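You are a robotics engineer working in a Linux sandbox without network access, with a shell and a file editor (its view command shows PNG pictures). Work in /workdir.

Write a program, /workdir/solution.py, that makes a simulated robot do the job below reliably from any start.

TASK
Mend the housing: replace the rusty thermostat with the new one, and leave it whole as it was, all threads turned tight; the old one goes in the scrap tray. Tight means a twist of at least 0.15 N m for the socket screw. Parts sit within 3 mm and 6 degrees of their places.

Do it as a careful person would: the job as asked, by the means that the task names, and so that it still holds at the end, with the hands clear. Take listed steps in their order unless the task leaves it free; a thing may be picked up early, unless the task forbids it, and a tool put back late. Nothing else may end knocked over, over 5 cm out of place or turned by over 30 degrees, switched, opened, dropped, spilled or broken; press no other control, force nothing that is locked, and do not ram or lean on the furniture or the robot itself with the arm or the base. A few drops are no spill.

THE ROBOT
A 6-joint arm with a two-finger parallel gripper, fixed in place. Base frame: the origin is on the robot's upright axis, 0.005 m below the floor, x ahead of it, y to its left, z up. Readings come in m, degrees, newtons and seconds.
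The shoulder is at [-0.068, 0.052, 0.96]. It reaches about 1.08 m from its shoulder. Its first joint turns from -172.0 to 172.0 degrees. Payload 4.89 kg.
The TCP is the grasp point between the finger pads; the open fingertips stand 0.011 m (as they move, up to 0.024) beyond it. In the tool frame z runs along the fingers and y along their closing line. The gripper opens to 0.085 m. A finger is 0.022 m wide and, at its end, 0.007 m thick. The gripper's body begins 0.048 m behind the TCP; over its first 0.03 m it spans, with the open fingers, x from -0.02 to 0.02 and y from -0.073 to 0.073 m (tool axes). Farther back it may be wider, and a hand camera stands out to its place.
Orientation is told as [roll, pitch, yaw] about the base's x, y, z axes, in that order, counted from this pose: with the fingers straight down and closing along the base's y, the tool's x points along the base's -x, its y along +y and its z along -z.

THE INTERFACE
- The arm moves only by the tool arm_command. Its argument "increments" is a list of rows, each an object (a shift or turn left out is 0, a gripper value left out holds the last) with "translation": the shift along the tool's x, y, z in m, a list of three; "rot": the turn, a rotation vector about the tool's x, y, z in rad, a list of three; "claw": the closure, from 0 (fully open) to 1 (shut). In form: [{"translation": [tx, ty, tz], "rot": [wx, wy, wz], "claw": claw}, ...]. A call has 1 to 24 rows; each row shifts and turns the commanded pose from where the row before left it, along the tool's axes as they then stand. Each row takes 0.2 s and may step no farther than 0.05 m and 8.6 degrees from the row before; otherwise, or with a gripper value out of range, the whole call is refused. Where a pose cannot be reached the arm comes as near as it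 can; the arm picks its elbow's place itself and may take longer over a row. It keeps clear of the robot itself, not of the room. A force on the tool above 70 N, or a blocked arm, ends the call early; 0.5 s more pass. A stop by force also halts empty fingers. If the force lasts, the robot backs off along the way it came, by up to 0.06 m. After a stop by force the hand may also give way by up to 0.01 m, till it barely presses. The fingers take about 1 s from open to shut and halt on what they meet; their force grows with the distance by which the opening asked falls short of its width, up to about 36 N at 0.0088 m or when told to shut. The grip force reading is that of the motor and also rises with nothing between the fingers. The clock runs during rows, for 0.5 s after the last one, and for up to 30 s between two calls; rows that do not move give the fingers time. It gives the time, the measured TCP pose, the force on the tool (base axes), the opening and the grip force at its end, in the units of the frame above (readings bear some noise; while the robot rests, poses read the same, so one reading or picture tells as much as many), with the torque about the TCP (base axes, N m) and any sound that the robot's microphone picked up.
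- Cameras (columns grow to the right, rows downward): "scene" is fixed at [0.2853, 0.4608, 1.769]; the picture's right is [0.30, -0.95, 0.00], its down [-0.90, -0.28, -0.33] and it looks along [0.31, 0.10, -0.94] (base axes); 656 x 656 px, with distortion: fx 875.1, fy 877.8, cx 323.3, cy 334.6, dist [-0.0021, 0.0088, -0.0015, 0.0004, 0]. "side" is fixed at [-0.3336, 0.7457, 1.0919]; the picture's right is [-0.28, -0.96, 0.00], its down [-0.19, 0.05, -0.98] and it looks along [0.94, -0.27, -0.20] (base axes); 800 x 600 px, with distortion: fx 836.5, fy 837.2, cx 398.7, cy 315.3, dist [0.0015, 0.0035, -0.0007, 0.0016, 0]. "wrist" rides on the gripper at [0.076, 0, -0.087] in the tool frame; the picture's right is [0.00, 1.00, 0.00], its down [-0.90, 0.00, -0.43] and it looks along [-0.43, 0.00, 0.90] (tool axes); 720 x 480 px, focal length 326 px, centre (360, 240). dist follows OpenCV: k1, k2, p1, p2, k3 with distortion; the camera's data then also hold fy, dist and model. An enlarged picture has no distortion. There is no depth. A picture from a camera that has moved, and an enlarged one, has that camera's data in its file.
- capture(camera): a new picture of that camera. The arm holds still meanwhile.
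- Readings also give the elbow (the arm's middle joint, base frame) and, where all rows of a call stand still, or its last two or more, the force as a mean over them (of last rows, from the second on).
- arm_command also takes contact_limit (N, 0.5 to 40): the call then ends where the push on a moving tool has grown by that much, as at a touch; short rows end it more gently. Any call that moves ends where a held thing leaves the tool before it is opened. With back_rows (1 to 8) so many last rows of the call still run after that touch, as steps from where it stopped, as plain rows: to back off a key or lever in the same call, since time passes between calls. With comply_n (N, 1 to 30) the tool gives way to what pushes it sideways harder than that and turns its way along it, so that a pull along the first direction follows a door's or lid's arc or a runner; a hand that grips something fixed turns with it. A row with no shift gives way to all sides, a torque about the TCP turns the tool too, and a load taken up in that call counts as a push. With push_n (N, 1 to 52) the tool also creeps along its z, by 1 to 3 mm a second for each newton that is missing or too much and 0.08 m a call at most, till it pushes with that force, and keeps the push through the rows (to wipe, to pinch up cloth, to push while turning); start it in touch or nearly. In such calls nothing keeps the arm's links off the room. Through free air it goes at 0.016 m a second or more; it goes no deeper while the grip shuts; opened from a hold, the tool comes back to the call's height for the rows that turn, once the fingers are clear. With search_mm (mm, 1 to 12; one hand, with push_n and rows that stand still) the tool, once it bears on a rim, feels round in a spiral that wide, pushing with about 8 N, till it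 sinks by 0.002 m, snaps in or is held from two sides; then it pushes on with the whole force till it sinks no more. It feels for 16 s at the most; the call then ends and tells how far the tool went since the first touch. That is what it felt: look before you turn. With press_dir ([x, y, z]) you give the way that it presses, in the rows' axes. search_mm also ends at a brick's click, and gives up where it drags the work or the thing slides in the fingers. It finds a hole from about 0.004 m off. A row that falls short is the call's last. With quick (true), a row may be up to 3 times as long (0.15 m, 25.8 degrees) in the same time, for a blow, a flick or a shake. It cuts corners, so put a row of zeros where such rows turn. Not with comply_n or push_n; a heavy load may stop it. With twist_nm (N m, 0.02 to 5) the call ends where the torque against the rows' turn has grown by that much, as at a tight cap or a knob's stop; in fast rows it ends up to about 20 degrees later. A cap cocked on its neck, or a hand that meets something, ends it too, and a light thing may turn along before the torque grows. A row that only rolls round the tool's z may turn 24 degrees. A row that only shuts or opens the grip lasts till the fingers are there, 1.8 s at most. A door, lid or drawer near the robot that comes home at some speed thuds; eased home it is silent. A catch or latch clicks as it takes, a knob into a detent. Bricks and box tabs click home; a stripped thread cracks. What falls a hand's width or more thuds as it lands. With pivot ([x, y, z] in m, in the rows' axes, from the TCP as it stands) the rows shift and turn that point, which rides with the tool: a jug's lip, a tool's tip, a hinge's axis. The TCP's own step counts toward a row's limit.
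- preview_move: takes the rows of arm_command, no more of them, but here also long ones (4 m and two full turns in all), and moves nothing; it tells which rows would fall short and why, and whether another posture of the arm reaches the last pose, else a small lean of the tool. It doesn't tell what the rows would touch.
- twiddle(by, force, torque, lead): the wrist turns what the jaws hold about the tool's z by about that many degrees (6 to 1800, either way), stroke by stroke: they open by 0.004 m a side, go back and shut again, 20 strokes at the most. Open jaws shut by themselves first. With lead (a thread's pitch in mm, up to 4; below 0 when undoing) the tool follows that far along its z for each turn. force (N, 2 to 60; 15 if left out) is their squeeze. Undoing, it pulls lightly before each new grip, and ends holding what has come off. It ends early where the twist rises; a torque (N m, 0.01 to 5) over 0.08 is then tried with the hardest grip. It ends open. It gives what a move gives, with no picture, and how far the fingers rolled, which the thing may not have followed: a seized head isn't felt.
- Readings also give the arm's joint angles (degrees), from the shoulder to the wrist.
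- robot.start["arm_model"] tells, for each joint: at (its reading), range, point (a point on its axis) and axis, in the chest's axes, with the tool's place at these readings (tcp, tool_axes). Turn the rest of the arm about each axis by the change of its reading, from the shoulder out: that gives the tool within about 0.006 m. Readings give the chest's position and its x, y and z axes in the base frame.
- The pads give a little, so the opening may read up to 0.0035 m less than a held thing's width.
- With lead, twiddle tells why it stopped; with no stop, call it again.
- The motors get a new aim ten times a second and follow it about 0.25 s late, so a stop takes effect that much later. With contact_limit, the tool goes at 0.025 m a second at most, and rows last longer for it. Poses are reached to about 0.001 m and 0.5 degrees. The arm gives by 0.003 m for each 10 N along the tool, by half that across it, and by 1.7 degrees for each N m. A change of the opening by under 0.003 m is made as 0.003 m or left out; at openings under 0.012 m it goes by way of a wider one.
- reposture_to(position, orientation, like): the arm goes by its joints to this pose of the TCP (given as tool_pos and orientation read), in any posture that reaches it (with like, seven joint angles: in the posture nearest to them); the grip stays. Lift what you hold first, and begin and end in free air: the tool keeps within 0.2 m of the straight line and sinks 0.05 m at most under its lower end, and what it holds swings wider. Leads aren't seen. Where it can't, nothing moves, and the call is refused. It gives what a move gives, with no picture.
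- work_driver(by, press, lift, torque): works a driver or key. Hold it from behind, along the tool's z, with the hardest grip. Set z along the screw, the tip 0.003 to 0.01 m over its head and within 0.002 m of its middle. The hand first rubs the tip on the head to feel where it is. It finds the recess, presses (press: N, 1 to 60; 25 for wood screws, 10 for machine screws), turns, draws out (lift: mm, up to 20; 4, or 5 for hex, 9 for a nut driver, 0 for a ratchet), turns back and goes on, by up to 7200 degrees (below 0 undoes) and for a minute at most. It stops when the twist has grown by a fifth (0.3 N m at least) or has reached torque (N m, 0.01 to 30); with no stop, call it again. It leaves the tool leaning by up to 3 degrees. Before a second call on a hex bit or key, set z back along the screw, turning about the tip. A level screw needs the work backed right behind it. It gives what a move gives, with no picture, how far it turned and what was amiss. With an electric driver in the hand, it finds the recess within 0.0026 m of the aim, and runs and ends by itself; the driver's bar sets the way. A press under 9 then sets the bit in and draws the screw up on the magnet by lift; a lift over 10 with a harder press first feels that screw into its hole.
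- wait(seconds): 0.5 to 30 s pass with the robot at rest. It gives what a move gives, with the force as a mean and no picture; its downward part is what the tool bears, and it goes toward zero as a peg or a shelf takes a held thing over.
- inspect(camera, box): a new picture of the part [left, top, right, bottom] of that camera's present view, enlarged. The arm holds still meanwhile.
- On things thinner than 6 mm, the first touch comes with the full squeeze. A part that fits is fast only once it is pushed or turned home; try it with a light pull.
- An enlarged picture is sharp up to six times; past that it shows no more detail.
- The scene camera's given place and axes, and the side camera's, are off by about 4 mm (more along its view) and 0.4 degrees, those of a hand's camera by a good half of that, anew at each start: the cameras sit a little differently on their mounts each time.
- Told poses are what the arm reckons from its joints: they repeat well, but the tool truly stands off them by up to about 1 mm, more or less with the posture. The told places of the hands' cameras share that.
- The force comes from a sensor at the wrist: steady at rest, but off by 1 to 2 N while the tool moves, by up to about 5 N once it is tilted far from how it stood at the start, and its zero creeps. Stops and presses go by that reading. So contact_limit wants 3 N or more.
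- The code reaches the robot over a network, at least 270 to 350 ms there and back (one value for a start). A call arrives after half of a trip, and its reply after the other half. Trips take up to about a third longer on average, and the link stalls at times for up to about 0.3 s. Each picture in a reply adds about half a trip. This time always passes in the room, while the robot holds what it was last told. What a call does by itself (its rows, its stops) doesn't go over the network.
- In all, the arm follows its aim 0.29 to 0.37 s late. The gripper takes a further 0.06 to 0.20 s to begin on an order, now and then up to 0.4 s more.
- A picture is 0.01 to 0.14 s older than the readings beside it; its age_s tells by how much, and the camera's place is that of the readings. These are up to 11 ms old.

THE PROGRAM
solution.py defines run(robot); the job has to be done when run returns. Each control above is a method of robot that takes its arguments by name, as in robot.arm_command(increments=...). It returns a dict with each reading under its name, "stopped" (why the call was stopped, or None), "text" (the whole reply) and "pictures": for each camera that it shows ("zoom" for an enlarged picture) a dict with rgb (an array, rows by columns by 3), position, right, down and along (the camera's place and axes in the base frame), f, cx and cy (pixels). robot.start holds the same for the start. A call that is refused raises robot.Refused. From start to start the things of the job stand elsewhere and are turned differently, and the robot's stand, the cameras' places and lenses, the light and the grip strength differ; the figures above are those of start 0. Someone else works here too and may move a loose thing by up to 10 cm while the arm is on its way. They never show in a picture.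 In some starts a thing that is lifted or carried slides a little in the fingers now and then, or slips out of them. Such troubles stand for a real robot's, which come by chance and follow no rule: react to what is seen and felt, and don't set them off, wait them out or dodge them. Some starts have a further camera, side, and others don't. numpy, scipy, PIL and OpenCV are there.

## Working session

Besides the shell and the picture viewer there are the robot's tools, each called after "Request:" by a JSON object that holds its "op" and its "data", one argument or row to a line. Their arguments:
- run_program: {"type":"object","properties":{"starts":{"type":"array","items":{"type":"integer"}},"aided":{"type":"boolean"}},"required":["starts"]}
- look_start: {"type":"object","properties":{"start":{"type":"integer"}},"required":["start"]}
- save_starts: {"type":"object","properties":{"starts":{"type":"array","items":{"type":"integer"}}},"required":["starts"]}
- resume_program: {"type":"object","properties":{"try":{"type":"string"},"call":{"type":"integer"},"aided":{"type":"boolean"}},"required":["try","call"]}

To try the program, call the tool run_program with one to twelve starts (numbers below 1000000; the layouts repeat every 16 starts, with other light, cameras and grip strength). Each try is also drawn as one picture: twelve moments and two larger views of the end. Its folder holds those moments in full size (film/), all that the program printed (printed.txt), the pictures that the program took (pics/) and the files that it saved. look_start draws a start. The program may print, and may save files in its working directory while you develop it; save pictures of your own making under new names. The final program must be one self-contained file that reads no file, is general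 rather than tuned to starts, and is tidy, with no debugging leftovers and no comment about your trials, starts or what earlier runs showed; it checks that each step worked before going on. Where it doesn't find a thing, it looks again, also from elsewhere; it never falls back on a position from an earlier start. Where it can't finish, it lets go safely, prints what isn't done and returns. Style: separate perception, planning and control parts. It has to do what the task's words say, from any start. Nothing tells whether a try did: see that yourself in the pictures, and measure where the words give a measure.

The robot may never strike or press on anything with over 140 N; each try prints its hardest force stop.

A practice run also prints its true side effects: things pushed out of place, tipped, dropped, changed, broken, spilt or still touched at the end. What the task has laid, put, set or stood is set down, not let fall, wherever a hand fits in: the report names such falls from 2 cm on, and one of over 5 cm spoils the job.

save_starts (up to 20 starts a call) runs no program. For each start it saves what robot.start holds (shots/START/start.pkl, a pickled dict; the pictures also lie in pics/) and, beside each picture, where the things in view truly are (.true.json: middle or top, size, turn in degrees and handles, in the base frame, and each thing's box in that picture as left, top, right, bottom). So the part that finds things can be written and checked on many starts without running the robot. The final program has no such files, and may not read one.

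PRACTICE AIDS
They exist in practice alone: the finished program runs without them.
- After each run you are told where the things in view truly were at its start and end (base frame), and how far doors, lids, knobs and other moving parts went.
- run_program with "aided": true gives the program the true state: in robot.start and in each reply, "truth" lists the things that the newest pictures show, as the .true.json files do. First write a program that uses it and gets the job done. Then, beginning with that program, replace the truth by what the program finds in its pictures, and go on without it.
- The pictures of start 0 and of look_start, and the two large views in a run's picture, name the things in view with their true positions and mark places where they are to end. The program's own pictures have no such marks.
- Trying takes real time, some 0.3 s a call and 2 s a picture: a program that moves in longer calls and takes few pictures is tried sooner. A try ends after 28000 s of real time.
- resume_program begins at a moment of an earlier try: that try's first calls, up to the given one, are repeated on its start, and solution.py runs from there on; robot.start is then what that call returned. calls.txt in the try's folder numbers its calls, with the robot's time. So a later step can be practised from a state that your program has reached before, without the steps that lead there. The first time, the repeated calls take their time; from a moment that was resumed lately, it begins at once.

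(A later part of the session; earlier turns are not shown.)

```bash
cd /workdir && cat src/00_head.py src/10_perception.py
```

```text
"""Replace the rusty thermostat in the housing with the new one.

Lengths are in metres and angles in degrees.  The housing frame lies on the bench under the
middle of the housing; its x axis runs through both screws toward the stand of the hex key.
"""
import contextlib
import itertools
from collections import namedtuple

import cv2
import numpy as np
from scipy.ndimage import map_coordinates
from scipy.optimize import least_squares
from scipy.spatial import ConvexHull
from scipy.spatial.transform import Rotation

# ======================================================================================
# Shapes of the parts and of the hand
# ======================================================================================

UP = np.array([0.0, 0.0, 1.0])

PLATE_HALF = (0.085, 0.065)
PLATE_EDGE_Z = 0.0065
PLATE_TOP = 0.008
PLATE_BOLTS = [(x, y, 0.009) for x in (-0.073, 0.073) for y in (-0.053, 0.053)]
BOLT_RADIUS = 0.00815

STAND_MIDDLE = (0.185, 0.015, 0.0025)
STAND_HALF = (0.054, 0.0402)
STAND_BOLTS = [(0.185, -0.015, 0.005), (0.185, 0.045, 0.005)]
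STAND_TOP = 0.018
STAND_HOLES = {1: (0.177, 0.015, 0.004), -1: (0.147, 0.015, 0.004)}

KEY_SLEEVE = (0.219, 0.015)
SLEEVE_TOP = 0.045
KEY_LENGTH = 0.110
HANDLE_HALF = (0.0399, 0.00895, 0.0101)
HANDLE_ROUNDING = 0.0054

SCREW_SPACING = 0.048
SCREW_SEAT = 0.051
SCREW_HEAD = 0.013
SCREW_LENGTH = 0.028
SOCKET_DEPTH = 0.005
THREAD_PITCH = 0.00125
THREAD_LENGTH = 0.007

EAVES = 0.047
OUTLET_SEAT = 0.058
OUTLET_HEIGHT = 0.072
OUTLET_FLANGE = 0.013
OUTLET_BORE = 0.0139
OUTLET_NECK = 0.034

THERMOSTAT_SEAT = 0.024
THERMOSTAT_HEIGHT = 0.0566
THERMOSTAT_DISC = (0.02413, 0.0335)
THERMOSTAT_SEAL = (0.0275, 0.032)
BRIDGE_WIDTH = 0.012

TRAY_HALF = (0.070, 0.055)
TRAY_RIM = 0.034
TRAY_FLOOR = 0.004

FULL_OPENING = 0.0852
FINGERTIP = 0.024


class Pose:
    """A rigid frame; calling it takes points from that frame to its parent's."""

    def __init__(self, position=(0, 0, 0), rotation=np.eye(3)):
        self.position = np.array(position, float)
        self.rotation = np.array(rotation, float)

    @classmethod
    def upright(cls, position, yaw):
        return cls(position, Rotation.from_euler("z", yaw, degrees=True).as_matrix())

    @classmethod
    def spin(cls, yaw):
        return cls.upright((0, 0, 0), yaw)

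    @classmethod
    def nudge(cls, shift=(0, 0, 0), turn=(0, 0, 0)):
        return cls(shift, Rotation.from_rotvec(turn, degrees=True).as_matrix())

    def __call__(self, points):
        return np.asarray(points, float) @ self.rotation.T + self.position

    def __matmul__(self, other):
        return Pose(self(other.position), self.rotation @ other.rotation)

    def local(self, points):
        return (np.asarray(points, float) - self.position) @ self.rotation

    def inverse(self):
        return Pose(self.local((0, 0, 0)), self.rotation.T)

    def shifted(self, by):
        return Pose(self.position + by, self.rotation)

    @property
    def yaw(self):
        return bearing_of(self.rotation[:, 0])

    @property
    def tilt(self):
        return float(np.degrees(np.arccos(np.clip(self.rotation[2, 2], -1, 1))))

    @property
    def turn(self):
        return Rotation.from_matrix(self.rotation).as_rotvec(degrees=True)


def wrapped(angle, period=360.0):
    return (angle + period / 2) % period - period / 2


def bearing_of(point):
    return float(np.degrees(np.arctan2(point[1], point[0])))


def drum(*profile, middle=(0, 0)):
    """A convex solid that is round about an upright; its profile is given as pairs of height and radius."""
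    return ConvexHull([(middle[0] + radius * np.cos(angle), middle[1] + radius * np.sin(angle), z)
                       for z, radius in profile for angle in np.radians(np.arange(0, 360, 15))])


def block(*profile, middle=(0, 0)):
    """A convex solid of level rectangles, each given by its height and its half sides."""
    return ConvexHull([(middle[0] + i * x, middle[1] + j * y, z)
                       for z, x, y in profile for i in (1, -1) for j in (1, -1)])


def corners_of(solids):
    return np.concatenate([solid.points for solid in solids])


def flange(low, high):
    ears = [drum((low, 0.012), (high, 0.012), middle=(x, 0)) for x in (SCREW_SPACING, -SCREW_SPACING)]
    return ConvexHull(corners_of([drum((low, 0.036), (high, 0.036)), *ears]))


def pipe(bearing, length, radius):
    along = block((0.028 - radius, length / 2, radius), (0.028 + radius, length / 2, radius), middle=(length / 2, 0))
    return ConvexHull(Pose.spin(bearing)(along.points))


class Body(namedtuple("Body", "solids height rims steady toppled is_round")):
    """A part's shape, made of convex solids.  Its rims are the level circles (x, z, radius) that show on it.

    Let go at a tilt of less than steady, it stands; else it comes to rest at a tilt of toppled.
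    """

    @property
    def corners(self):
        return corners_of(self.solids)

    @property
    def middle(self):
        return self.height / 2 * UP


SCREW_BODY = Body(
    [drum((0, 0.003), (0.0012, 0.004), (0.02, 0.004)), drum((0.02, 0.0065), (0.0272, 0.0065), (0.028, 0.0058))],
    SCREW_LENGTH, [(0, 0.028, 0.0034), (0, 0.0276, 0.0062), (0, 0.02, 0.0065), (0, 0, 0.003)], 10, 81, True)
THERMOSTAT_BODY = Body(
    [drum((0, 0.017), (0.002, 0.017)), drum((0.011, 0.0115), (0.029, 0.0115)),
     drum((0.029, 0.026), (0.0305, 0.0275), (0.0325, 0.0275), (0.034, 0.026)),
     block((0.034, 0.0225, 0.006), (THERMOSTAT_HEIGHT, 0.009, 0.006))],
    THERMOSTAT_HEIGHT, [(0, 0.034, 0.0241), (0, 0.029, 0.0241)], 22, 71, False)
KEY_BODY = Body(
    [drum((0, 0.0032), (0.072, 0.0032)), drum((0.072, 0.006), (0.09, 0.009)),
     block((0.09, 0.0365, 0.0055), (0.0935, *HANDLE_HALF[:2]), (0.1065, *HANDLE_HALF[:2]), (0.11, 0.0365, 0.0055))],
    KEY_LENGTH, [], 1, 90, False)
OUTLET_BODY = Body(
    [flange(0, 0.013), drum((0.013, 0.031), (0.024, 0.027), (0.036, 0.016)),
     drum((0.036, 0.016), (0.066, 0.0178), (OUTLET_HEIGHT, 0.016))],
    OUTLET_HEIGHT, [(0, OUTLET_HEIGHT, OUTLET_BORE)] + [(x, z, 0.005) for x in (0.048, -0.048) for z in (0, 0.013)],
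    35, 108, False)

FIXED_SOLIDS = [block((0, *PLATE_HALF), (PLATE_TOP, *PLATE_HALF)),
                drum((0, 0.033), (0.048, 0.033)), flange(0.048, OUTLET_SEAT),
                pipe(90, 0.09, 0.016), pipe(-60, 0.06, 0.008), pipe(-120, 0.068, 0.008),
                block((0, *STAND_HALF), (0.003, *STAND_HALF), middle=STAND_MIDDLE),
                block((0, 0.054, 0.02), (STAND_TOP, 0.054, 0.02), middle=STAND_MIDDLE),
                drum((0, 0.008), (SLEEVE_TOP, 0.008), middle=KEY_SLEEVE),
                *(drum((0, 0.007), (bolt[2] + 0.004, 0.007), middle=bolt) for bolt in PLATE_BOLTS + STAND_BOLTS)]
TRAY_SOLIDS = [block((0, *TRAY_HALF), (TRAY_FLOOR, *TRAY_HALF)),
               *(block((0, 0.004, 0.055), (TRAY_RIM, 0.004, 0.055), middle=(x, 0)) for x in (0.067, -0.067)),
               *(block((0, 0.07, 0.004), (TRAY_RIM, 0.07, 0.004), middle=(0, y)) for y in (0.052, -0.052))]
LEAFLET_FOOT = 0.07
LEAFLET_SOLIDS = [block((0, 0.6, 0.2), (rise + 0.01, 0.6, 0.2), middle=(0, 0.2 + rise))
                  for rise in np.arange(0, 0.27, 0.01)]


class Trouble(Exception):
    """A step that could not be done."""


class Dropped(Trouble):
    """A held part has left the fingers."""


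class OutOfReach(Trouble):
    """The arm fell short of a pose."""


class Lost(Trouble):
    """A part is not to be found, or not to be got at."""


# ======================================================================================
# Perception
# ======================================================================================

class View:
    """A picture with the camera that took it and, for the hand camera, the hand in front of it."""

    def __init__(self, picture, mount_error=Pose(), hand=None, opening=FULL_OPENING, shrink=1):
        self.picture, self.mount_error, self.hand, self.opening = picture, mount_error, hand, opening
        u, _, v = np.linalg.svd(np.column_stack([picture[k] for k in ("right", "down", "along")]))
        self.told = Pose(picture["position"], u @ v)
        self.pose = self.told @ mount_error
        self.focal = np.array([picture["f"], picture.get("fy", picture["f"])], float) / shrink
        self.centre = np.array([picture["cx"], picture["cy"]], float) / shrink - 0.5
        rgb = cv2.resize(np.asarray(picture["rgb"], np.float32), None, None, 1 / shrink, 1 / shrink, cv2.INTER_AREA)
        if picture.get("dist") is not None:
            matrix = np.diag([*self.focal, 1.0])
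            matrix[:2, 2] = self.centre
            rgb = cv2.undistort(rgb, matrix, np.asarray(picture["dist"], float))
        self.size = np.array(rgb.shape[1::-1])
        self.colours = cv2.GaussianBlur(rgb, (0, 0), 0.8)
        red, green, blue = cv2.split(self.colours)
        light = (red + green + blue) / 3
        self.channels = {
            "light": light,
            "green": green,
            "red": red - green,
            "redness": (red - green) / (light + 20),
            "yellowness": (np.minimum(red, green) - blue) / (light + 20),
        }

    def coarser(self, point, pixel):
        """The view, shrunk till a pixel has about that size at the point."""
        shrink = round(pixel * self.focal[0] / np.linalg.norm(point - self.pose.position))
        return View(self.picture, self.mount_error, self.hand, self.opening, max(shrink, 1))

    def project(self, points):
        seen = self.pose.local(points)
        return seen[..., :2] / np.maximum(seen[..., 2:], 1e-3) * self.focal + self.centre

    def on_level(self, pixels, z):
        flat = (np.asarray(pixels, float) - self.centre) / self.focal
        rays = np.concatenate([flat, np.ones_like(flat[..., :1])], -1) @ self.pose.rotation.T
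        return self.pose.position + rays * (z - self.pose.position[2]) / np.minimum(rays[..., 2:], -1e-3)

    def shows(self, points):
        """Which of the points lie in the picture and not behind a finger."""
        pixels = self.project(points)
        inside = ((pixels >= 3) & (pixels < self.size - 3)).all(-1)
        if self.hand is None:
            return inside
        eye = self.hand.local(self.pose.position)
        rays = self.hand.local(points) - eye
        share = (-0.011 - eye[0]) / np.maximum(rays[..., 0], 1e-6)
        passing = eye + share[..., None] * rays
        return inside & ((share > 1) | (passing[..., 2] < -FINGERTIP) | (np.abs(passing[..., 1]) < self.opening / 2))

    def sample(self, channel, pixels):
        return map_coordinates(self.channels[channel], [pixels[..., 1], pixels[..., 0]], order=1, mode="nearest")

    def at(self, channel, points):
        return self.sample(channel, self.project(points))


# An edge runs anticlockwise seen from above.  Its sign tells whether the channel is higher (1)
# or lower (-1) on the inner side, or either (0); in that case it may name several channels.
Edge = namedtuple("Edge", "points tangents channel sign")
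Fit = namedtuple("Fit", "pose support")


def arc(middle, radius, channel, sign, count=32, span=(0, 360)):
    angles = np.radians(span[0] + (np.arange(count) + 0.5) * (span[1] - span[0]) / count)
    out = np.column_stack([np.cos(angles), np.sin(angles), np.zeros(count)])
    return Edge(np.add(middle, radius * out), np.cross(UP, out), channel, sign)


def segment(start, end, channel, sign, count=16):
    way = np.subtract(end, start)
    points = start + np.linspace(0.06, 0.94, count)[:, None] * way
    return Edge(points, np.tile(way / np.linalg.norm(way), (count, 1)), channel, sign)


def rectangle(middle, half, channel, sign, count=16):
    corners = [np.add(middle, (x * half[0], y * half[1], 0)) for x, y in ((1, -1), (1, 1), (-1, 1), (-1, -1))]
    return polygon(corners, channel, sign, count)


def points_of(edges):
    return np.concatenate([edge.points for edge in edges])


def polygon(corners, channel, sign, count):
    return [segment(corners[i - 1], corners[i], channel, sign, count) for i in range(len(corners))]


def flange_edges(z, inset, channel, sign):
    """The outlet's flange: a disc joined by straight flanks to an ear round each screw."""
    disc, ear = 0.036 - inset, 0.012 - inset
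    edges = []
    for side in (1, -1):
        hub, tip = np.array([0, 0, z]), np.array([side * SCREW_SPACING, 0, z])
        ahead, behind = (side * np.array([0.5, y * 0.75 ** 0.5, 0]) for y in (1, -1))
        facing = 90 - 90 * side
        edges += [arc(tip, ear, channel, sign, 10, (facing - 60, facing + 60)),
                  arc(hub, disc, channel, sign, 8, (facing + 60, facing + 120)),
                  segment(tip + ear * ahead, hub + disc * ahead, channel, sign, 10),
                  segment(hub + disc * behind, tip + ear * behind, channel, sign, 10)]
    return edges


PLATE_EDGES = (rectangle((0, 0, PLATE_EDGE_Z), PLATE_HALF, "red", 1, 20)
               + [arc(bolt, BOLT_RADIUS, "red", -1, 16) for bolt in PLATE_BOLTS])
STAND_EDGES = (rectangle(STAND_MIDDLE, STAND_HALF, "green", -1, 20)[::2]
               + [arc(bolt, BOLT_RADIUS, "light", 1, 20) for bolt in STAND_BOLTS])
HOUSING_EDGES = PLATE_EDGES + [arc((0, 0, OUTLET_SEAT + OUTLET_HEIGHT), OUTLET_BORE, "light", -1, 40)]
BORE_EDGES = [arc((0, 0, OUTLET_HEIGHT), OUTLET_BORE, "light", -1, 40)]
FLANGE_EDGES = flange_edges(OUTLET_FLANGE - 0.0022, 0, "red", 1)
SEAL_EDGES = [arc((0, 0, THERMOSTAT_DISC[1]), THERMOSTAT_DISC[0], "light", 1, 48),
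              arc((0, 0, THERMOSTAT_SEAL[1]), THERMOSTAT_SEAL[0], "light", -1, 48)]


def thermostat_edges(eye):
    """The thermostat's seal and the top of its bridge."""
    return SEAL_EDGES + bridge_edges()[:4]


def outlet_edges(eye):
    """The outlet's bore, and both edges of the chamfers on its screw holes and on the flange's near side."""
    holes = [arc((x, 0, OUTLET_FLANGE - depth), 0.0054 - depth, "light", sign, 24)
             for x in (-SCREW_SPACING, SCREW_SPACING) for depth, sign in ((0, -1), (0.0009, 0))]
    rim = flange_edges(OUTLET_FLANGE, 0.0012, "light", 1) + flange_edges(OUTLET_FLANGE - 0.0012, 0, "light", 0)
    toward = eye[:2] / (np.linalg.norm(eye[:2]) + 1e-9)
    return BORE_EDGES + holes + [edge for edge in rim if edge.points[:, :2].mean(0) @ toward > -0.012]


def screw_edges(eye):
    """The screw's socket, head and shank as the eye sees them; its tip is the origin."""
    facing = bearing_of(eye)
    flank = Pose.spin(facing)((0, 0.00405, 0))
    return [arc((0, 0, SCREW_LENGTH), 0.00372, "light", -1, 24),
            arc((0, 0, 0.0267), 0.00568, "light", 1, 12, (facing - 70, facing + 70)),
            arc((0, 0, 0.02785), 0.00616, "light", 0, 10, (facing + 130, facing + 230)),
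            arc((0, 0, 0.01983), 0.0065, "light", -1, 8, (facing - 30, facing + 30)),
            arc((0, 0, 0.0017), 0.00405, "light", 1, 20, (facing - 70, facing + 70)),
            segment(0.012 * UP - flank, 0.002 * UP - flank, "light", 1, 5),
            segment(0.002 * UP + flank, 0.012 * UP + flank, "light", 1, 5)]


def key_edges(eye):
    """The outline of the key's handle, a rounded bar, as the eye sees it; the key's tip is the origin."""
< truncated lines 365-467 >
...return np.mean(view.at("redness", pose(points)) > 0.15)

    stand = view.at("light", pose(points_of(rectangle(STAND_MIDDLE, (0.04, 0.03), "light", 1))))
    bolts = view.at("light", pose(STAND_BOLTS))
    handle = [(*KEY_SLEEVE, STAND_TOP + KEY_LENGTH - 0.008)]
    return (share_red(border(-0.004)) - share_red(border(0.007)) - 0.3 * share_red(PLATE_BOLTS)
            + 0.2 * np.mean(stand < 0.6 * bolts.max()) + 0.3 * share_red(handle))


def find_housing(view):
    """The housing's frame to about a centimetre from one picture, or None."""
    red = view.channels["redness"] > 0.15 + np.maximum(view.channels["yellowness"], 0)
    guesses = [guess for outline in blobs(red, 250)[:12] for guess in plate_guesses(view, outline)]
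    guesses.sort(key=lambda guess: -housing_likeness(view, guess))
    fits = [fit_upright([(view, PLATE_EDGES + STAND_EDGES)], guess, (0.05, 0.1, 5), (6, 3, 2)) for guess in guesses[:6]]
    fits = [fit for fit in fits if fit.support > 0.5 and housing_likeness(view, fit.pose) > 0.6]
    return max(fits, key=lambda fit: fit.support).pose if fits else None


def calibrate(sightings, housing, level_known=False):
    """Fit the housing's frame and the error of the hand camera's mount to views from several sides."""
    def arrange(change):
        error = Pose.nudge(change[4:7], change[7:])
        for view, _ in sightings:
            view.pose = view.told @ error
        return housing @ Pose.upright(change[:3], change[3])

    spread = (0.01, 0.01, 0.0001 if level_known else 0.01, 2) + (0.0015,) * 3 + (0.15,) * 3
    fit = fit_edges(sightings, arrange, spread, (28, 16, 8, 4, 3))
    view = sightings[0][0]
    return fit, view.told.inverse() @ view.pose


def find_tray(view, bench):
    """The yellow tray's frame on the bench, or None."""
    for outline in blobs(view.channels["yellowness"] > 0.4, 400):
        middle, sides, yaw = bounding_box(view.on_level(outline, bench + 0.7 * TRAY_RIM))
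        if np.abs(np.sort(sides)[::-1] / 2 - TRAY_HALF).max() < 0.016:
            return Pose.upright((*middle[:2], bench), yaw + 90 * (sides[1] > sides[0]))
    return None


def level_grid(frame, half, z, step):
    """A level lattice of points about a frame's origin."""
    x, y = np.meshgrid(np.arange(-half[0], half[0], step), np.arange(-half[1], half[1], step))
    return frame(np.stack([x, y, np.full_like(x, z)], -1))


def peaks(grid, score, least, apart, count):
    """The points of a lattice with the highest scores, no two of them close together."""
    places = []
    while len(places) < count and score.max() > least:
        places.append(grid[np.unravel_index(np.argmax(score), score.shape)])
        score = score * (np.linalg.norm((grid - places[-1]) * (1, 1, 0.4), axis=-1) > apart)
    return places


def ring_places(view, frame, half, z, dark, bright, count=4, step=0.001):
    """Where a level ring of radius dark is darker, all the way round, than one of radius bright."""
    grid = level_grid(frame, half, z, step)
    level = np.log(view.at("light", grid) + 15)
    score = np.zeros_like(level)
    for angle in np.radians(np.arange(0, 360, 15)):
        def ring(radius):
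            shift = np.round(radius / step * np.array([np.sin(angle), np.cos(angle)])).astype(int)
            return np.roll(level, shift, (0, 1))
        score += np.clip(ring(bright) - ring(dark), -0.5, 0.5) / 12
    return [place - z * UP for place in peaks(grid, score * view.shows(grid), 0.35, 0.015, count)]


def rustiness(view, pose):
    disc = arc((0, 0, THERMOSTAT_DISC[1]), 0.021, "redness", 1).points
    return float(np.median(view.at("redness", pose(disc))))


def find_thermostat(view, frame, half, rusty):
    """The rusty or the new thermostat, standing near a frame's origin and at its height, or None."""
    places = ring_places(view, frame, half, THERMOSTAT_DISC[1], 0.0259, 0.0215)
    fits = [fit_upright([(view, SEAL_EDGES)], Pose(place), (0.005, 0.002, 1), (6, 3)) for place in places]
    fits = [fit for fit in fits if fit.support > 0.55 and (rustiness(view, fit.pose) > 0.25) == rusty]
    return turned_to_fit(view, max(fits, key=lambda fit: fit.support).pose, bridge_edges(), 180) if fits else None


def bridge_edges():
    """The thermostat's bridge: a flat top with a sloping leg at each end."""
    top, foot, side = THERMOSTAT_HEIGHT, THERMOSTAT_DISC[1] + 0.001, BRIDGE_WIDTH / 2 - 0.0001
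    edges = rectangle((0, 0, top), (0.009, side), "light", 0, 8)
    for end in (1, -1):
        edges += [segment((end * 0.009, y, top), (end * 0.0222, y, foot), "light", 0, 8) for y in (side, -side)]
    return edges


def turned_to_fit(view, pose, edges, period):
    """The pose, turned about its upright so that the picture shows the edges most strongly."""
    points = points_of(edges)
    tangents = np.concatenate([edge.tangents for edge in edges])

    def strength(trial):
        pixels = view.project(trial(points))
        along = view.project(trial(points + 1e-4 * tangents)) - pixels
        across = 1.5 * along[:, ::-1] * (1, -1) / (np.linalg.norm(along, axis=1, keepdims=True) + 1e-12)
        channel = edges[0].channel
        return np.sqrt(np.abs(view.sample(channel, pixels + across) - view.sample(channel, pixels - across))).sum()

    return max((pose @ Pose.spin(yaw) for yaw in np.arange(-period / 2, period / 2)), key=strength)


def find_outlet(view, frame, half):
    """The outlet, standing near a frame's origin and at its height, or None."""
    fits = []
    for place in ring_places(view, frame, half, OUTLET_HEIGHT, OUTLET_BORE - 0.002, OUTLET_BORE + 0.0012):
        bore = fit_upright([(view, BORE_EDGES)], Pose(place, frame.rotation), (0.005, 0.001, 1), (8, 3))
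        if bore.support > 0.6:
            turned = turned_to_fit(view, bore.pose, FLANGE_EDGES, 180)
            edges = outlet_edges(turned.local(view.pose.position))
            fits.append(fit_upright([(view, edges)], turned, (0.005, 0.001, 3), (6, 3, 2)))
    fits = [fit for fit in fits if fit.support > 0.5]
    return max(fits, key=lambda fit: fit.support).pose if fits else None


def check_place(view, edges_of, pose):
    """Fit a thing that should be standing at about a pose."""
    edges = edges_of(pose.local(view.pose.position))
    return max((fit_upright([(view, edges)], pose, (0.003, 0.002, 3), reaches) for reaches in ((6, 3), (16, 8, 3))),
               key=lambda fit: fit.support)


def fit_held(view, edges_of, held):
    """The pose in the hand of a thing between the fingers, which may have slid or swung on the pads."""
    pinch = Pose((0, 0, -0.016))

    def refined(start, reaches):
        def arrange(change):
            return view.hand @ pinch @ Pose.nudge(change[:3], change[3:]) @ pinch.inverse() @ start

        edges = edges_of((view.hand @ start).local(view.pose.position))
        fit = fit_edges([(view, edges)], arrange, (0.005, 0.0005, 0.005, 0.1, 8, 1), reaches)
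        return Fit(view.hand.inverse() @ fit.pose, fit.support)

    slides = [(x, 0, 0) for x in (0, -0.003, 0.003, -0.007, 0.007)] + [(0, 0, -0.011)]
    starts = [pinch @ Pose.nudge(slide, (0, swing, 0)) @ pinch.inverse() @ held
              for slide in slides for swing in (0, -6, 6, -13, 13)]
    fits = [refined(held, (4, 3))] + [refined(start, (18, 8, 3)) for start in starts]
    return refined(max(fits, key=lambda fit: fit.support).pose, (3, 2))


def changes(before, after, bench):
    """How surely each pixel of a picture differs from an earlier picture taken from about the same place."""
    pixels = np.stack(np.meshgrid(*map(np.arange, after.size)), -1)
    source = before.project(after.on_level(pixels, bench + 0.02)).astype(np.float32)
    old = np.log(cv2.remap(before.colours, source, None, cv2.INTER_LINEAR, borderMode=cv2.BORDER_REPLICATE) + 25)
    new = np.log(after.colours + 25)
    new -= np.median(new - old, (0, 1))
    gaps = []
    for shift in np.ndindex(3, 3):
        gap = new - (old + np.roll(old, np.subtract(shift, 1), (0, 1))) / 2
        grey = gap.mean(-1)
        gaps.append(np.maximum(grey, -0.6 * grey) + 2.5 * np.linalg.norm(gap - grey[..., None], axis=-1))
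    return np.clip((np.min(gaps, 0) - 0.1) / 0.12, 0, 1).astype(np.float32)


def changed_places(earlier, later, housing, size, count=5):
    """Where two rounds of pictures show that a thing of some size has come or gone, the likeliest first."""
    bench = housing @ Pose((0, -0.04, 0))
    grid = np.array([level_grid(bench, (0.42, 0.23), z, 0.003) for z in np.arange(0.006, 0.1, 0.01)])
    total, seen = 0.0, 0.5
    for before, after in zip(earlier, later):
        change = changes(before, after, bench.position[2])
        after.channels["change"] = np.sqrt(cv2.GaussianBlur(change, (0, 0), 200 * size))
        shown = after.shows(grid)
        total, seen = total + shown * after.at("change", grid), seen + shown
    return peaks(grid, total / seen - 0.5 * housing.local(grid)[..., 2], 0.15, 0.02 + size / 2, count)


def hidden_by(solid, points, eye, growth):
    """Which of the points a convex solid, grown by a little, hides from the eye."""
    slope = (eye - points) @ solid.equations[:, :3].T
    crossing = (growth - points @ solid.equations[:, :3].T - solid.equations[:, 3]) / (slope + 1e-12)
    return np.where(slope < 0, crossing, 0).max(1) < np.where(slope < 0, 1, crossing).min(1)


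def body_edges(body, eye, fineness=24):
    """The outlines and rims of a body as an eye on any side of it sees them."""
    turn = Rotation.align_vectors([UP], [eye])[0]
    spacing = body.height / fineness
    curves = [(None, *arc((x, 0, z), radius, "", 0, int(6.3 * radius / spacing))[:2]) for x, z, radius in body.rims]
    for solid in body.solids:
        seen = turn.apply(solid.points - eye)
        order = cv2.convexHull((seen[:, :2] / -seen[:, 2:]).astype(np.float32), returnPoints=False)[:, 0]
        order = np.append(order, order[0])
        run = np.append(0, np.cumsum(np.linalg.norm(np.diff(seen[order, :2], axis=0), axis=1)))
        before, middle, after = (
            np.column_stack([np.interp(np.arange(0, run[-1], spacing) + k * spacing, run, values, period=run[-1])
                             for values in solid.points[order].T]) for k in (-0.3, 0, 0.3))
        curves.append((solid, middle, (after - before) / spacing))
    points, tangents = (np.concatenate([curve[k] for curve in curves]) for k in (1, 2))
    hidden = np.zeros(len(points), bool)
    for solid in body.solids:
        growth = [-0.0003 if owner in (None, solid) else 0.0002 for owner, curve, _ in curves for _ in curve]
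        hidden |= hidden_by(solid, points, eye, np.array(growth)[:, None])
    return [Edge(points[~hidden], tangents[~hidden], "light red", 0)]


def edge_maps(view):
    """For each of twelve directions across, how well each pixel lies near an edge of the picture."""
    level = np.log(view.colours + 25)
    dx, dy = (cv2.Sobel(level, -1, *order) / 8 for order in ((1, 0), (0, 1)))
    doubled = ((dx + 1j * dy) ** 2).sum(-1)
    strength = np.clip(np.sqrt(np.abs(doubled)) / 0.08, 0, 1)
    maps = [strength * np.cos(np.angle(doubled) / 2 - angle) ** 8 for angle in np.arange(12) * np.pi / 12]
    maps = [cv2.dilate(each.astype(np.float32), np.ones((3, 3))) for each in maps]
    maps = np.array([cv2.GaussianBlur(each, (0, 0), 1) for each in maps])
    return maps - 0.5 * maps.mean(0)


def body_guesses(views, body, near):
    """Poses of a body with its middle near a point, the ones that best match the pictures' edges first."""
    lattice = np.arange(-0.55, 0.56, 0.05) * body.height
    centres = near + np.stack(np.meshgrid(lattice, lattice, lattice), -1).reshape(-1, 3)
    pad = 100
    maps = [np.pad(edge_maps(view), ((0, 0), (pad, pad), (pad, pad))) for view in views]
    cells = [np.clip(np.round(view.project(centres)), 0, view.size - 1).astype(int) for view in views]

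    def likeness(view, pose, layers):
        edge, = body_edges(body, pose.local(view.pose.position), 14)
        pixels = view.project(pose(edge.points))
        along = view.project(pose(edge.points + 1e-4 * edge.tangents)) - pixels
        ways = np.round(np.arctan2(along[:, 1], along[:, 0]) * 12 / np.pi + 6).astype(int) % 12
        shifts = np.clip(np.round(pixels - view.project(near)).astype(int) + pad, 0, 2 * pad)
        width, height = view.size
        return sum(layers[way, y:y + height, x:x + width] for way, (x, y) in zip(ways, shifts)) / (len(ways) + 20)

    guesses = []
    for tilt, roll in itertools.product(range(0, 181, 15), [0] if body.is_round else range(0, 180, 15)):
        for bearing in np.linspace(0, 360, round(24 * np.sin(np.radians(tilt))) or 1, endpoint=False):
            turned = lying(body, (0, 0, 0), bearing, tilt, roll)
            score = sum(likeness(view, turned.shifted(near), layers)[cell[:, 1], cell[:, 0]]
                        for view, layers, cell in zip(views, maps, cells))
            guesses.append((score.max(), turned.shifted(centres[score.argmax()])))
    return [pose for _, pose in sorted(guesses, key=lambda guess: -guess[0])]


def lying(body, middle, bearing, tilt, roll):
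    """The pose of a body whose axis is tilted toward a bearing."""
    turn = Rotation.from_euler("ZYZ", (bearing, tilt, roll), degrees=True)
    return Pose(middle, turn.as_matrix()) @ Pose(-body.middle)


def find_body(views, body, near, levels):
    """The pose of a body near a point, however it lies.  levels: heights of flat tops that it may rest on."""
    rough = [view.coarser(near, body.height / 100 + 0.00025) for view in views]
    fine = [view.coarser(near, body.height / 200 + 0.00016) for view in views]
    middle = Pose(body.middle)

    def refined(pose, pictures, reaches, freedom=1.0):
        def arrange(change):
            centre = Pose(pose(middle.position))
            return centre @ Pose.nudge(change[:3], change[3:]) @ centre.inverse() @ pose

        sightings = [(view, body_edges(body, pose.local(view.pose.position))) for view in pictures]
        return fit_edges(sightings, arrange, (0.003, 0.003, 0.003 * freedom, 8 * freedom, 8 * freedom, 8), reaches)

    guesses = [refined(pose, rough, (5, 3)).pose for pose in body_guesses(rough, body, near)[:16]]
    fit = max((refined(pose, fine, (5, 4)) for pose in guesses), key=lambda fit: fit.support)
    for rest, level in itertools.product((0, body.toppled), levels):
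        hinge = np.cross(UP, fit.pose.rotation[:, 2])
        turn = Pose.nudge(turn=hinge / (np.linalg.norm(hinge) + 1e-9) * (rest - fit.pose.tilt))
        resting = Pose(fit.pose(middle.position), turn.rotation @ fit.pose.rotation) @ middle.inverse()
        sunk = level - resting(body.corners)[:, 2].min()
        if abs(rest - fit.pose.tilt) * body.height < 0.6 and abs(sunk) < 0.004:
            settled = refined(resting.shifted(sunk * UP), fine, (10, 6), 0.002)
            if settled.support > 0.45 * fit.support:
                return Fit(settled.pose, fit.support)
    return fit
```

```bash
cd /workdir && cat src/20_planning.py src/30_control.py
```

```text
# ======================================================================================
# Planning
# ======================================================================================
# Poses of the hand have z up along the fingers and y along their closing line; the camera
# stands out toward -x.  A part's origin is at its foot, and its grip is the hand's pose there.

Step = namedtuple("Step", "pose opening", defaults=[None])
Part = namedtuple("Part", "name edges body radius grip width opening pinches")
# A place on a part's axis where it can be pinched.  The closing line is rolled about that axis
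# (None where any roll will do) and slanted toward it.
Pinch = namedtuple("Pinch", "height width roll slant", defaults=[None, 0])

KEY = Part("hex key", key_edges, KEY_BODY, HANDLE_HALF[0], Pose(0.107 * UP), 2 * HANDLE_HALF[1], 0.040,
           [Pinch(0.1, 2 * HANDLE_HALF[1], 0), Pinch(0.1, 2 * HANDLE_HALF[0], 90)])
OUTLET = Part("outlet", outlet_edges, OUTLET_BODY, 0.06, Pose.upright(0.075 * UP, 90), OUTLET_NECK, 0.055,
              [Pinch(0.06, OUTLET_NECK)])
OLD = Part("rusty thermostat", thermostat_edges, THERMOSTAT_BODY, THERMOSTAT_SEAL[0], Pose(0.066 * UP),
           BRIDGE_WIDTH, 0.030, [Pinch(0.051, BRIDGE_WIDTH, 0), Pinch(THERMOSTAT_SEAL[1], 2 * THERMOSTAT_SEAL[0])])
NEW = OLD._replace(name="new thermostat")
SCREW = Part("screw", screw_edges, SCREW_BODY, SCREW_HEAD / 2, Pose(0.0455 * UP), SCREW_HEAD, 0.020,
             [Pinch(0.024, SCREW_HEAD), Pinch(0.013, 0.008), Pinch(0.014, SCREW_LENGTH + 0.001, None, 81)])
SCREWS = {1: SCREW._replace(name="right screw"), -1: SCREW._replace(name="left screw")}
PARTS = [KEY, OUTLET, OLD, NEW, *SCREWS.values()]

TRAVEL_HEIGHT = 0.175
LOOSE_DRIFT = 0.1
KNOCK_RANGE = 0.2
PINCH_LEAN = 45.0
LANDING_LEAN = 54.0
STAND_OFF = Pose(0.045 * UP)
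VIEW_SPOTS = [(0, -0.08, 0.26), (-0.15, -0.04, 0.23), (0.15, -0.04, 0.23), (0.16, -0.14, 0.2), (-0.2, -0.12, 0.2)]
# Two sets of sides from which to view a spot: the hand's yaw, and how far it stands back.
VIEW_SIDES = [((-10, 0.09), (50, 0.09), (90, -0.04), (130, 0.09), (190, 0.09)),
              ((-45, 0.02), (20, 0.03), (90, 0.08), (160, 0.03), (225, 0.02))]
SWING = 38.0
STROKE_LEAD = THREAD_PITCH * 2 * SWING / 360


class Terrain:
    """A map, in millimetre cells, of how high things stand on the bench; its second layer leaves out overhangs."""

    HALF = np.array([600, 400])

    def __init__(self, housing, things, loose):
        self.housing, self.loose = housing, loose
        layers = np.zeros((2, *2 * self.HALF[::-1]), np.float32)
        clouds = [pose(solid.points) for pose, solids in things for solid in solids]
        for cloud in sorted(clouds, key=lambda cloud: cloud[:, 2].max()):
            heights = housing.local(cloud)[:, 2]
            for layer in layers if heights.min() < EAVES else layers[:1]:
                cv2.fillConvexPoly(layer, cv2.convexHull(self.cells(cloud)), heights.max())
        self.tops = {0: np.dstack(layers)}
        self.room = cv2.distanceTransform((layers[0] == 0).astype(np.uint8), cv2.DIST_L2, 5) / 1000

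    def cells(self, points):
        cells = np.round(self.housing.local(points)[:, :2] * 1000) + self.HALF
        return np.clip(cells, 0, 2 * self.HALF - 1).astype(np.int32)

    def headroom(self, points, margin, from_aside=False):
        """How far some points could sink before one is level with something within the margin of it."""
        if margin not in self.tops:
            width = 2 * round(margin * 1000) + 1
            self.tops[margin] = cv2.dilate(self.tops[0], cv2.getStructuringElement(cv2.MORPH_ELLIPSE, (width, width)))
        x, y = self.cells(points).T
        heights = points[:, 2] - self.housing.position[2]
        return (heights - self.tops[margin][y, x, 1 * (from_aside & (heights < EAVES - margin))]).min()

    def admits(self, hand, points, margin):
        """Whether a hand can come down to its stand-off and go on to a pose along its fingers."""
        return (self.headroom(hand(points), margin, from_aside=True) > 0.0005
                and self.headroom((hand @ STAND_OFF)(points), margin + 0.002) > 0)

    def gap(self, points):
        """The level distance from some points to the nearest thing."""
        x, y = self.cells(points).T
        return self.room[y, x].min()

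    def nearness(self, points):
        """How far each point is within the range from which a falling part could knock a loose thing over."""
        apart = np.linalg.norm(points[:, None, :2] - np.reshape(self.loose, (-1, 3))[:, :2], axis=-1)
        return np.maximum(KNOCK_RANGE - apart, 0).sum(1)


def fingertip(opening):
    """How far the fingertips stand beyond the TCP; they swing on links."""
    return np.sqrt(0.0575 ** 2 - (opening / 2 - 0.0056) ** 2) - 0.0575 + FINGERTIP


def hand_points(opening):
    """Points that fill the fingers, the gripper's body, the wrist and the camera."""
    tip, side = -fingertip(opening), opening / 2
    limbs = [[(tip, -0.011, 0.011, side, side + 0.007), (tip + 0.019, -0.011, 0.011, side, side + 0.008),
              (tip + 0.05, -0.014, 0.014, side, side + 0.03)],
             [(0.048, -0.02, 0.02, 0, 0.073), (0.078, -0.04, 0.04, 0, 0.073), (0.15, -0.045, 0.045, 0, 0.045),
              (0.19, -0.06, 0.06, 0, 0.06), (0.3, -0.06, 0.06, 0, 0.06)],
             [(0.07, -0.1, -0.03, 0, 0.045), (0.12, -0.11, -0.03, 0, 0.045)]]
    return np.array([(x, y * way, z) for limb in limbs for low, high in zip(limb, limb[1:])
                     for z, left, right, inner, outer in np.linspace(low, high, 4)
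                     for x in np.linspace(left, right, 5) for y in np.linspace(inner, outer, 4) for way in (1, -1)])


def straight_steps(start, goal, bearing, stride, opening=None):
    """Steps along a line; the wrist turns the way that keeps it within half a turn of the bearing."""
    yaws = [bearing + wrapped(pose.yaw - bearing) for pose in (start, goal)]
    leans = [(Pose.spin(-pose.yaw) @ pose).turn for pose in (start, goal)]
    turning = abs(yaws[1] - yaws[0]) + np.linalg.norm(leans[1] - leans[0])
    count = int(max(np.linalg.norm(goal.position - start.position) / stride - 1e-6, turning / 8)) + 1
    return [Step(Pose.upright(start.position + t * (goal.position - start.position), yaws[0] + t * (yaws[1] - yaws[0]))
                 @ Pose.nudge(turn=leans[0] + t * (leans[1] - leans[0])), opening)
            for t in np.arange(1, count + 1) / count]


def low_routes(terrain, start, goal, bearing, points, gap):
    """Ways to above the goal on which points that ride on the hand clear things by a gap; the safest first."""
    def profile(*stops):
        legs = zip(stops, stops[1:])
        poses = [start] + [step.pose for leg in legs for step in straight_steps(*leg, bearing, 0.015)]
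        given = np.array([pose.position[2] for pose in poses])
        needed = given + gap - np.array([terrain.headroom(pose(points), 0.009) for pose in poses])
        needed[[0, -1]] = np.maximum(needed, given)[[0, -1]]
        apart = np.abs(np.subtract.outer(np.arange(len(poses)), np.arange(len(poses))))
        levels = (needed - 0.02 * np.maximum(apart - 1, 0)).max(1)
        return [pose.shifted(rise * UP) for pose, rise in zip(poses, levels - given)]

    straight = straight_steps(start, goal, bearing, 0.005)
    across = np.cross(UP, goal.position - start.position)
    across /= np.linalg.norm(across) + 1e-9
    turns = [straight[int(share * len(straight))].pose.shifted(offset * across)
             for share in (0.1, 0.3, 0.5, 0.7, 0.9) for offset in (-0.08, -0.04, 0.04, 0.08)]
    routes = [profile(start, goal)]
    routes += [profile(start, turn, goal) for turn in turns if -0.17 < terrain.housing.local(turn.position)[1] < 0.02]
    ground = min(pose.position[2] for route in routes for pose in route) - 0.02

    def risk(route):
        track = np.array([pose.position for pose in route])
        return np.sum((track[:, 2] - ground) ** 2 + 0.4 * terrain.nearness(track) ** 2)

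    return sorted(routes, key=risk)


def pierces(points, body):
    return any((points @ solid.equations[:, :3].T + solid.equations[:, 3] < -0.001).all(1).any()
               for solid in body.solids)


def pinch_choices(part, pose, terrain):
    """Ways to pinch a part that lies at a pose, as variants of the part; the best for standing it up come first."""
    level = Pose(rotation=pose.rotation).local(UP)
    level_roll = bearing_of(level)
    holds = sorted(itertools.product((0, 0.004, -0.004, 0.007, -0.007), (0.01, 0.007, 0.005, 0.0035, 0.0025)),
                   key=lambda hold: -min(hold[1], 0.011 - abs(hold[0])))

    def best_hold(turned, pinch, points):
        for x, bite in holds:
            grip = turned @ Pose((x, 0, fingertip(pinch.width) - bite))
            if terrain.admits(pose @ grip, points, 0.001) and not pierces(grip(points), part.body):
                return grip, 4000 * min(bite, 0.011 - abs(x), 0.005) + 12 * terrain.admits(pose @ grip, points, 0.004)
        return None, 0

    choices = []
    for rank, pinch in enumerate(part.pinches):
        opening = min(1.25 * pinch.width + 0.006, FULL_OPENING)
        points = np.concatenate([hand_points(opening), hand_points(pinch.width)[:160]])
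        rolls = level_roll + np.arange(0, 360 if pinch.slant else 180, 15) if pinch.roll is None else [pinch.roll]
        for roll, swing, side in itertools.product(rolls, range(-180, 180, 9), (0, 180)):
            turned = Pose.upright(pinch.height * UP, roll) @ Pose(
                rotation=Rotation.from_euler("XYZ", (pinch.slant, swing, side), degrees=True).as_matrix())
            hand = pose @ turned
            grip, firmness = best_hold(turned, pinch, points) if hand.tilt < PINCH_LEAN + 2 else (None, 0)
            if grip:
                merit = (firmness - 10 * rank - max(grip.tilt - PINCH_LEAN, 0) - 0.2 * grip.tilt - hand.tilt ** 2 / 300
                         - 40 * abs(hand.rotation[2, 1]) - 0.02 * abs(wrapped(hand.yaw - terrain.housing.yaw - 90)))
                choices.append((merit, part._replace(grip=grip, width=pinch.width, opening=opening, edges=None)))
    return [choice for _, choice in sorted(choices, key=lambda pair: -pair[0])]


def nudges(part, pose, terrain):
    """Ways to push a part into the open with the shut fingers, the best first: the hand's first pose and its shift."""
    corners, points = pose(part.body.corners), hand_points(0)
    low, high = corners[:, 2].min(), corners[:, 2].max()
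    choices = []
    for bearing, push in itertools.product(range(0, 360, 30), (0.024, 0.012)):
        course = Pose.upright(pose(part.pinches[0].height * UP) * (1, 1, 0), terrain.housing.yaw + bearing)
        way = course.rotation[:, 0]
        stages = [corners + share * push * way for share in (0.3, 0.6, 1)]
        if not all(-0.003 < terrain.headroom(stage, 0, from_aside=True) < 0.019 for stage in stages):
            continue
        openness = sum(terrain.headroom(stages[-1], margin) > -0.003 for margin in (0.001, 0.004, 0.009, 0.015))
        for yaw, lean in itertools.product(range(0, 360, 45), (0, 22, 44)):
            for share, aside in itertools.product((0.25, 0.5, 0.75), (0, 0.006, -0.006)):
                level = low + share * (high - low)
                hand = Pose.upright((0, aside, 0), yaw) @ Pose.nudge(turn=(0, lean, 0)) @ Pose(FINGERTIP * UP)
                hand = hand.shifted((level - hand(points)[:, 2].min()) * UP)
                front = hand(points)[hand(points)[:, 2] < high + 0.004, 0].max()
                rear = course.local(corners[corners[:, 2] > level])[:, 0].min()
                start = course @ hand.shifted((rear - front - 0.004, 0, 0))
                shift = (push + 0.004) * way
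                if all(terrain.admits(start.shifted(part_way * shift), points, 0.001) for part_way in (0, 0.5, 1)):
                    choices.append((openness + 40 * push - lean / 44 - share, start, shift))
                    break
    return [choice[1:] for choice in sorted(choices, key=lambda choice: -choice[0])]


def can_stand(part, held):
    """Whether the hand can lean far enough to stand a held part on its foot."""
    return held.tilt < LANDING_LEAN + part.body.steady


def landings(part, held, spot):
    """Poses in which to set a held part on a spot, the best first: on its foot if that can be, else on its side."""
    axis = held.rotation[:, 2]
    wanted = np.degrees(np.arctan2(-axis[0], axis[2]))
    lengthwise = abs(axis[1]) > 0.7
    if not lengthwise and not can_stand(part, held):
        wanted -= np.sign(wanted) * part.body.toppled
    leans = np.clip(wanted, -LANDING_LEAN, LANDING_LEAN) + np.arange(-108, 109, 6)
    for lean in sorted(leans[np.abs(leans) <= LANDING_LEAN], key=lambda lean: abs(lean - wanted)):
        for turn in (0, -90, 90) if lengthwise else (-90, 90, 0):
            pose = Pose.spin(bearing_of(spot) + turn) @ Pose.nudge(turn=(0, lean, 0)) @ held
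            yield pose.shifted(spot - (*pose(part.body.middle)[:2], pose(part.body.corners)[:, 2].min()))


def leanings(place):
    """An upright place, and the same leaning toward the robot by as much as a socket allows, to spare reach."""
    hinge = np.cross(place.position, UP) / np.linalg.norm(place.position[:2])
    return [Pose.nudge(place.position, lean * hinge) @ Pose(rotation=place.rotation) for lean in (0, 1, 2, 3)]


def free_place(terrain, points, room, near):
    """A place on the bench in front of the housing that leaves room round some points, and is a short, safe way off."""
    def merit(place):
        nearness = terrain.nearness(np.linspace(near, place.position, 12))
        toll = 0.04 + 0.4 * nearness.mean() + 0.2 * nearness[-1]
        return min(terrain.gap(place(points)), room) - toll * np.linalg.norm((place.position - near)[:2])

    spots = itertools.product(np.linspace(-0.25, 0.25, 51), np.linspace(-0.16, -0.1, 7), [0])
    return max((terrain.housing @ Pose(spot) for spot in spots), key=merit)


def roll_steps(middle, first, last, rise=(0.0, 0.0)):
    """Steps that roll the hand about its own axis between two angles, rising as it goes."""
    return [Step(middle @ Pose.upright((rise[0] + t * (rise[1] - rise[0])) * UP, first + t * (last - first)))
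            for t in (0.31, 0.62, 0.93, 1, 1)]


def stroke_steps(middle, way, pull=0.0, squeeze=0.005):
    """The two halves of a finger stroke on a screw head: shut and turn, then open and swing back.

    way is 1 to undo and -1 to do up.  The swing is kept short of the outlet's neck.
    """
    rise = way * STROKE_LEAD + pull
    first, last = -way * SWING, way * SWING
    turn = [Step(middle @ Pose.spin(first), SCREW.width - squeeze)]
    turn += roll_steps(middle, first, last, (0, rise))
    return turn, [Step(turn[-1].pose, SCREW.opening)] + roll_steps(middle, last, first, (rise, 0))


def facing(pose, yaw):
    """The pose of a part that is alike at both ends, or its half turn if that is nearer to the yaw."""
    return pose @ Pose.spin(180 * (abs(wrapped(pose.yaw - yaw)) > 90))


# ======================================================================================
# Control
# ======================================================================================

class Arm:
    """Moves the hand, and keeps the pose that the robot was last told to take."""

    TOOL_AXES = np.array([-1.0, 1.0, -1.0])

    def __init__(self, robot):
        self.robot = robot
        self.reading = robot.start
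        self.aim, self.aim_readings = self.pose, 3
        self.mount_error = Pose()
        self.lens = View(robot.capture(camera="wrist")["pictures"]["wrist"])
        self.mount = self.pose.inverse() @ self.lens.told

    @property
    def pose(self):
        turn = Rotation.from_euler("xyz", self.reading["orientation"], degrees=True)
        return Pose(self.reading["tool_pos"], turn.as_matrix())

    @property
    def bearing(self):
        return self.reading["joint angles"][0]

    @property
    def opening(self):
        return self.reading["gripper_width"]

    @property
    def twist(self):
        return self.reading["ft_torque"][2]

    def holds(self, part):
        return -0.004 < self.opening - part.width < 0.002

    def row(self, before, step):
        change = before.inverse() @ step.pose
        row = {"translation": np.round(self.TOOL_AXES * change.position, 7).tolist(),
               "rot": np.round(self.TOOL_AXES * np.radians(change.turn), 7).tolist()}
        if step.opening is not None:
            row["claw"] = float(np.clip(1 - step.opening / FULL_OPENING, 0, 1))
        return row

    def forget_aim(self):
        self.aim, self.aim_readings = self.pose, 1

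    def follow(self, steps, **options):
        """Go through the steps; gives why the robot stopped on the way, or None."""
        for first in range(0, len(steps), 24):
            part = steps[first:first + 24]
            poses = [self.aim] + [step.pose for step in part]
            self.reading = self.robot.arm_command(increments=list(map(self.row, poses, part)), **options)
            self.aim = poses[-1]
            stopped = self.reading["stopped"]
            if stopped:
                self.aim = self.pose
                if "row's line" not in stopped:
                    self.forget_aim()
                if "left the tool" in stopped:
                    raise Dropped("a part slipped out of the fingers")
                return stopped
            if "out of reach" in self.reading["text"]:
                self.forget_aim()
                raise OutOfReach("a place is out of the arm's reach")
        return None

    def steps_through(self, goals, stride, opening=None):
        return [step for start, goal in zip((self.aim, *goals), goals)
                for step in straight_steps(start, goal, self.bearing, stride, opening)]

    def can_reach(self, *goals):
        steps = self.steps_through(goals, 0.1)
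        steps = steps[::-1 - len(steps) // 24][::-1]
        rows = list(map(self.row, [self.aim] + [step.pose for step in steps], steps))
        return "fall short" not in self.robot.preview_move(increments=rows)["text"]

    def move(self, *goals, stride=0.035, opening=None):
        """Go through free air.  Readings scatter about the aim, so their running mean corrects it."""
        for route in (goals, goals[-1:]):
            stopped = self.follow(self.steps_through(route, stride, opening))
            if stopped:
                raise Trouble(f"the arm was stopped on its way ({stopped})")
            error = self.aim.inverse() @ self.pose
            if np.linalg.norm(error.position) < 0.004 and np.linalg.norm(error.turn) < 2:
                self.aim_readings = min(self.aim_readings + 1, 5)
                self.aim = self.aim @ Pose.nudge(error.position / self.aim_readings, error.turn / self.aim_readings)
                return
            self.forget_aim()
        raise Trouble("the hand did not get to where it was sent")

    def feel(self, shift, limit=4.0, stride=0.001):
        """Go slowly in a straight line; tells whether something was in the way."""
        start = self.aim
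        stopped = self.follow(self.steps_through([start.shifted(shift)], stride), contact_limit=limit)
        if stopped and "row's line" in stopped:
            self.aim = start.shifted(shift * ((self.pose.position - start.position) @ shift) / (shift @ shift))
        return bool(stopped)

    def ease_in(self):
        """Push lightly and feel round till the held part sinks into its seat."""
        down = self.TOOL_AXES * (-UP @ self.aim.rotation)
        self.follow([Step(self.aim)] * 4, push_n=8, search_mm=3, press_dir=down.tolist())
        self.forget_aim()

    def is_fenced_in(self):
        """Whether the held part meets a wall close by on both sides."""
        middle, touches = self.aim.shifted(0.003 * UP), []
        for way in (1, -1):
            self.follow([Step(middle)])
            touches.append(self.feel(0.008 * way * middle.rotation[:, 1]))
        self.follow([Step(middle), Step(middle.shifted(-0.001 * UP))])
        return all(touches)

    def wring(self, axis, angle, twist):
        """Turn slowly about a frame's z axis; tells whether that twist was met."""
        steps = [Step(axis @ Pose.spin(turn) @ axis.inverse() @ self.aim)
                 for turn in np.linspace(0, angle, 25)[1:]]
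        return "torque" in (self.follow(steps, twist_nm=twist) or "")

    def set_fingers(self, opening):
        for _ in range(3):
            with contextlib.suppress(Dropped):
                self.follow([Step(self.aim, opening), Step(self.aim), Step(self.aim)])
                return

    def drive(self, **options):
        self.reading = self.robot.work_driver(**options)
        self.forget_aim()

    def look(self, points=None):
        """A picture from the hand camera, enlarged on some points if they are given."""
        if points is None:
            picture = self.robot.capture(camera="wrist")["pictures"]["wrist"]
        else:
            self.lens.pose = self.pose @ self.mount @ self.mount_error
            pixels = self.lens.project(points)
            low = np.clip(pixels.min(0) - 12, 0, self.lens.size - 40)
            high = np.clip(pixels.max(0) + 12, low + 40, self.lens.size)
            picture = self.robot.inspect(camera="wrist", box=[int(edge) for edge in (*low, *high)])["pictures"]["zoom"]
        return View(picture, self.mount_error, self.pose, self.opening)

    def look_from_above(self):
        return View(self.robot.capture(camera="scene")["pictures"]["scene"])
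```

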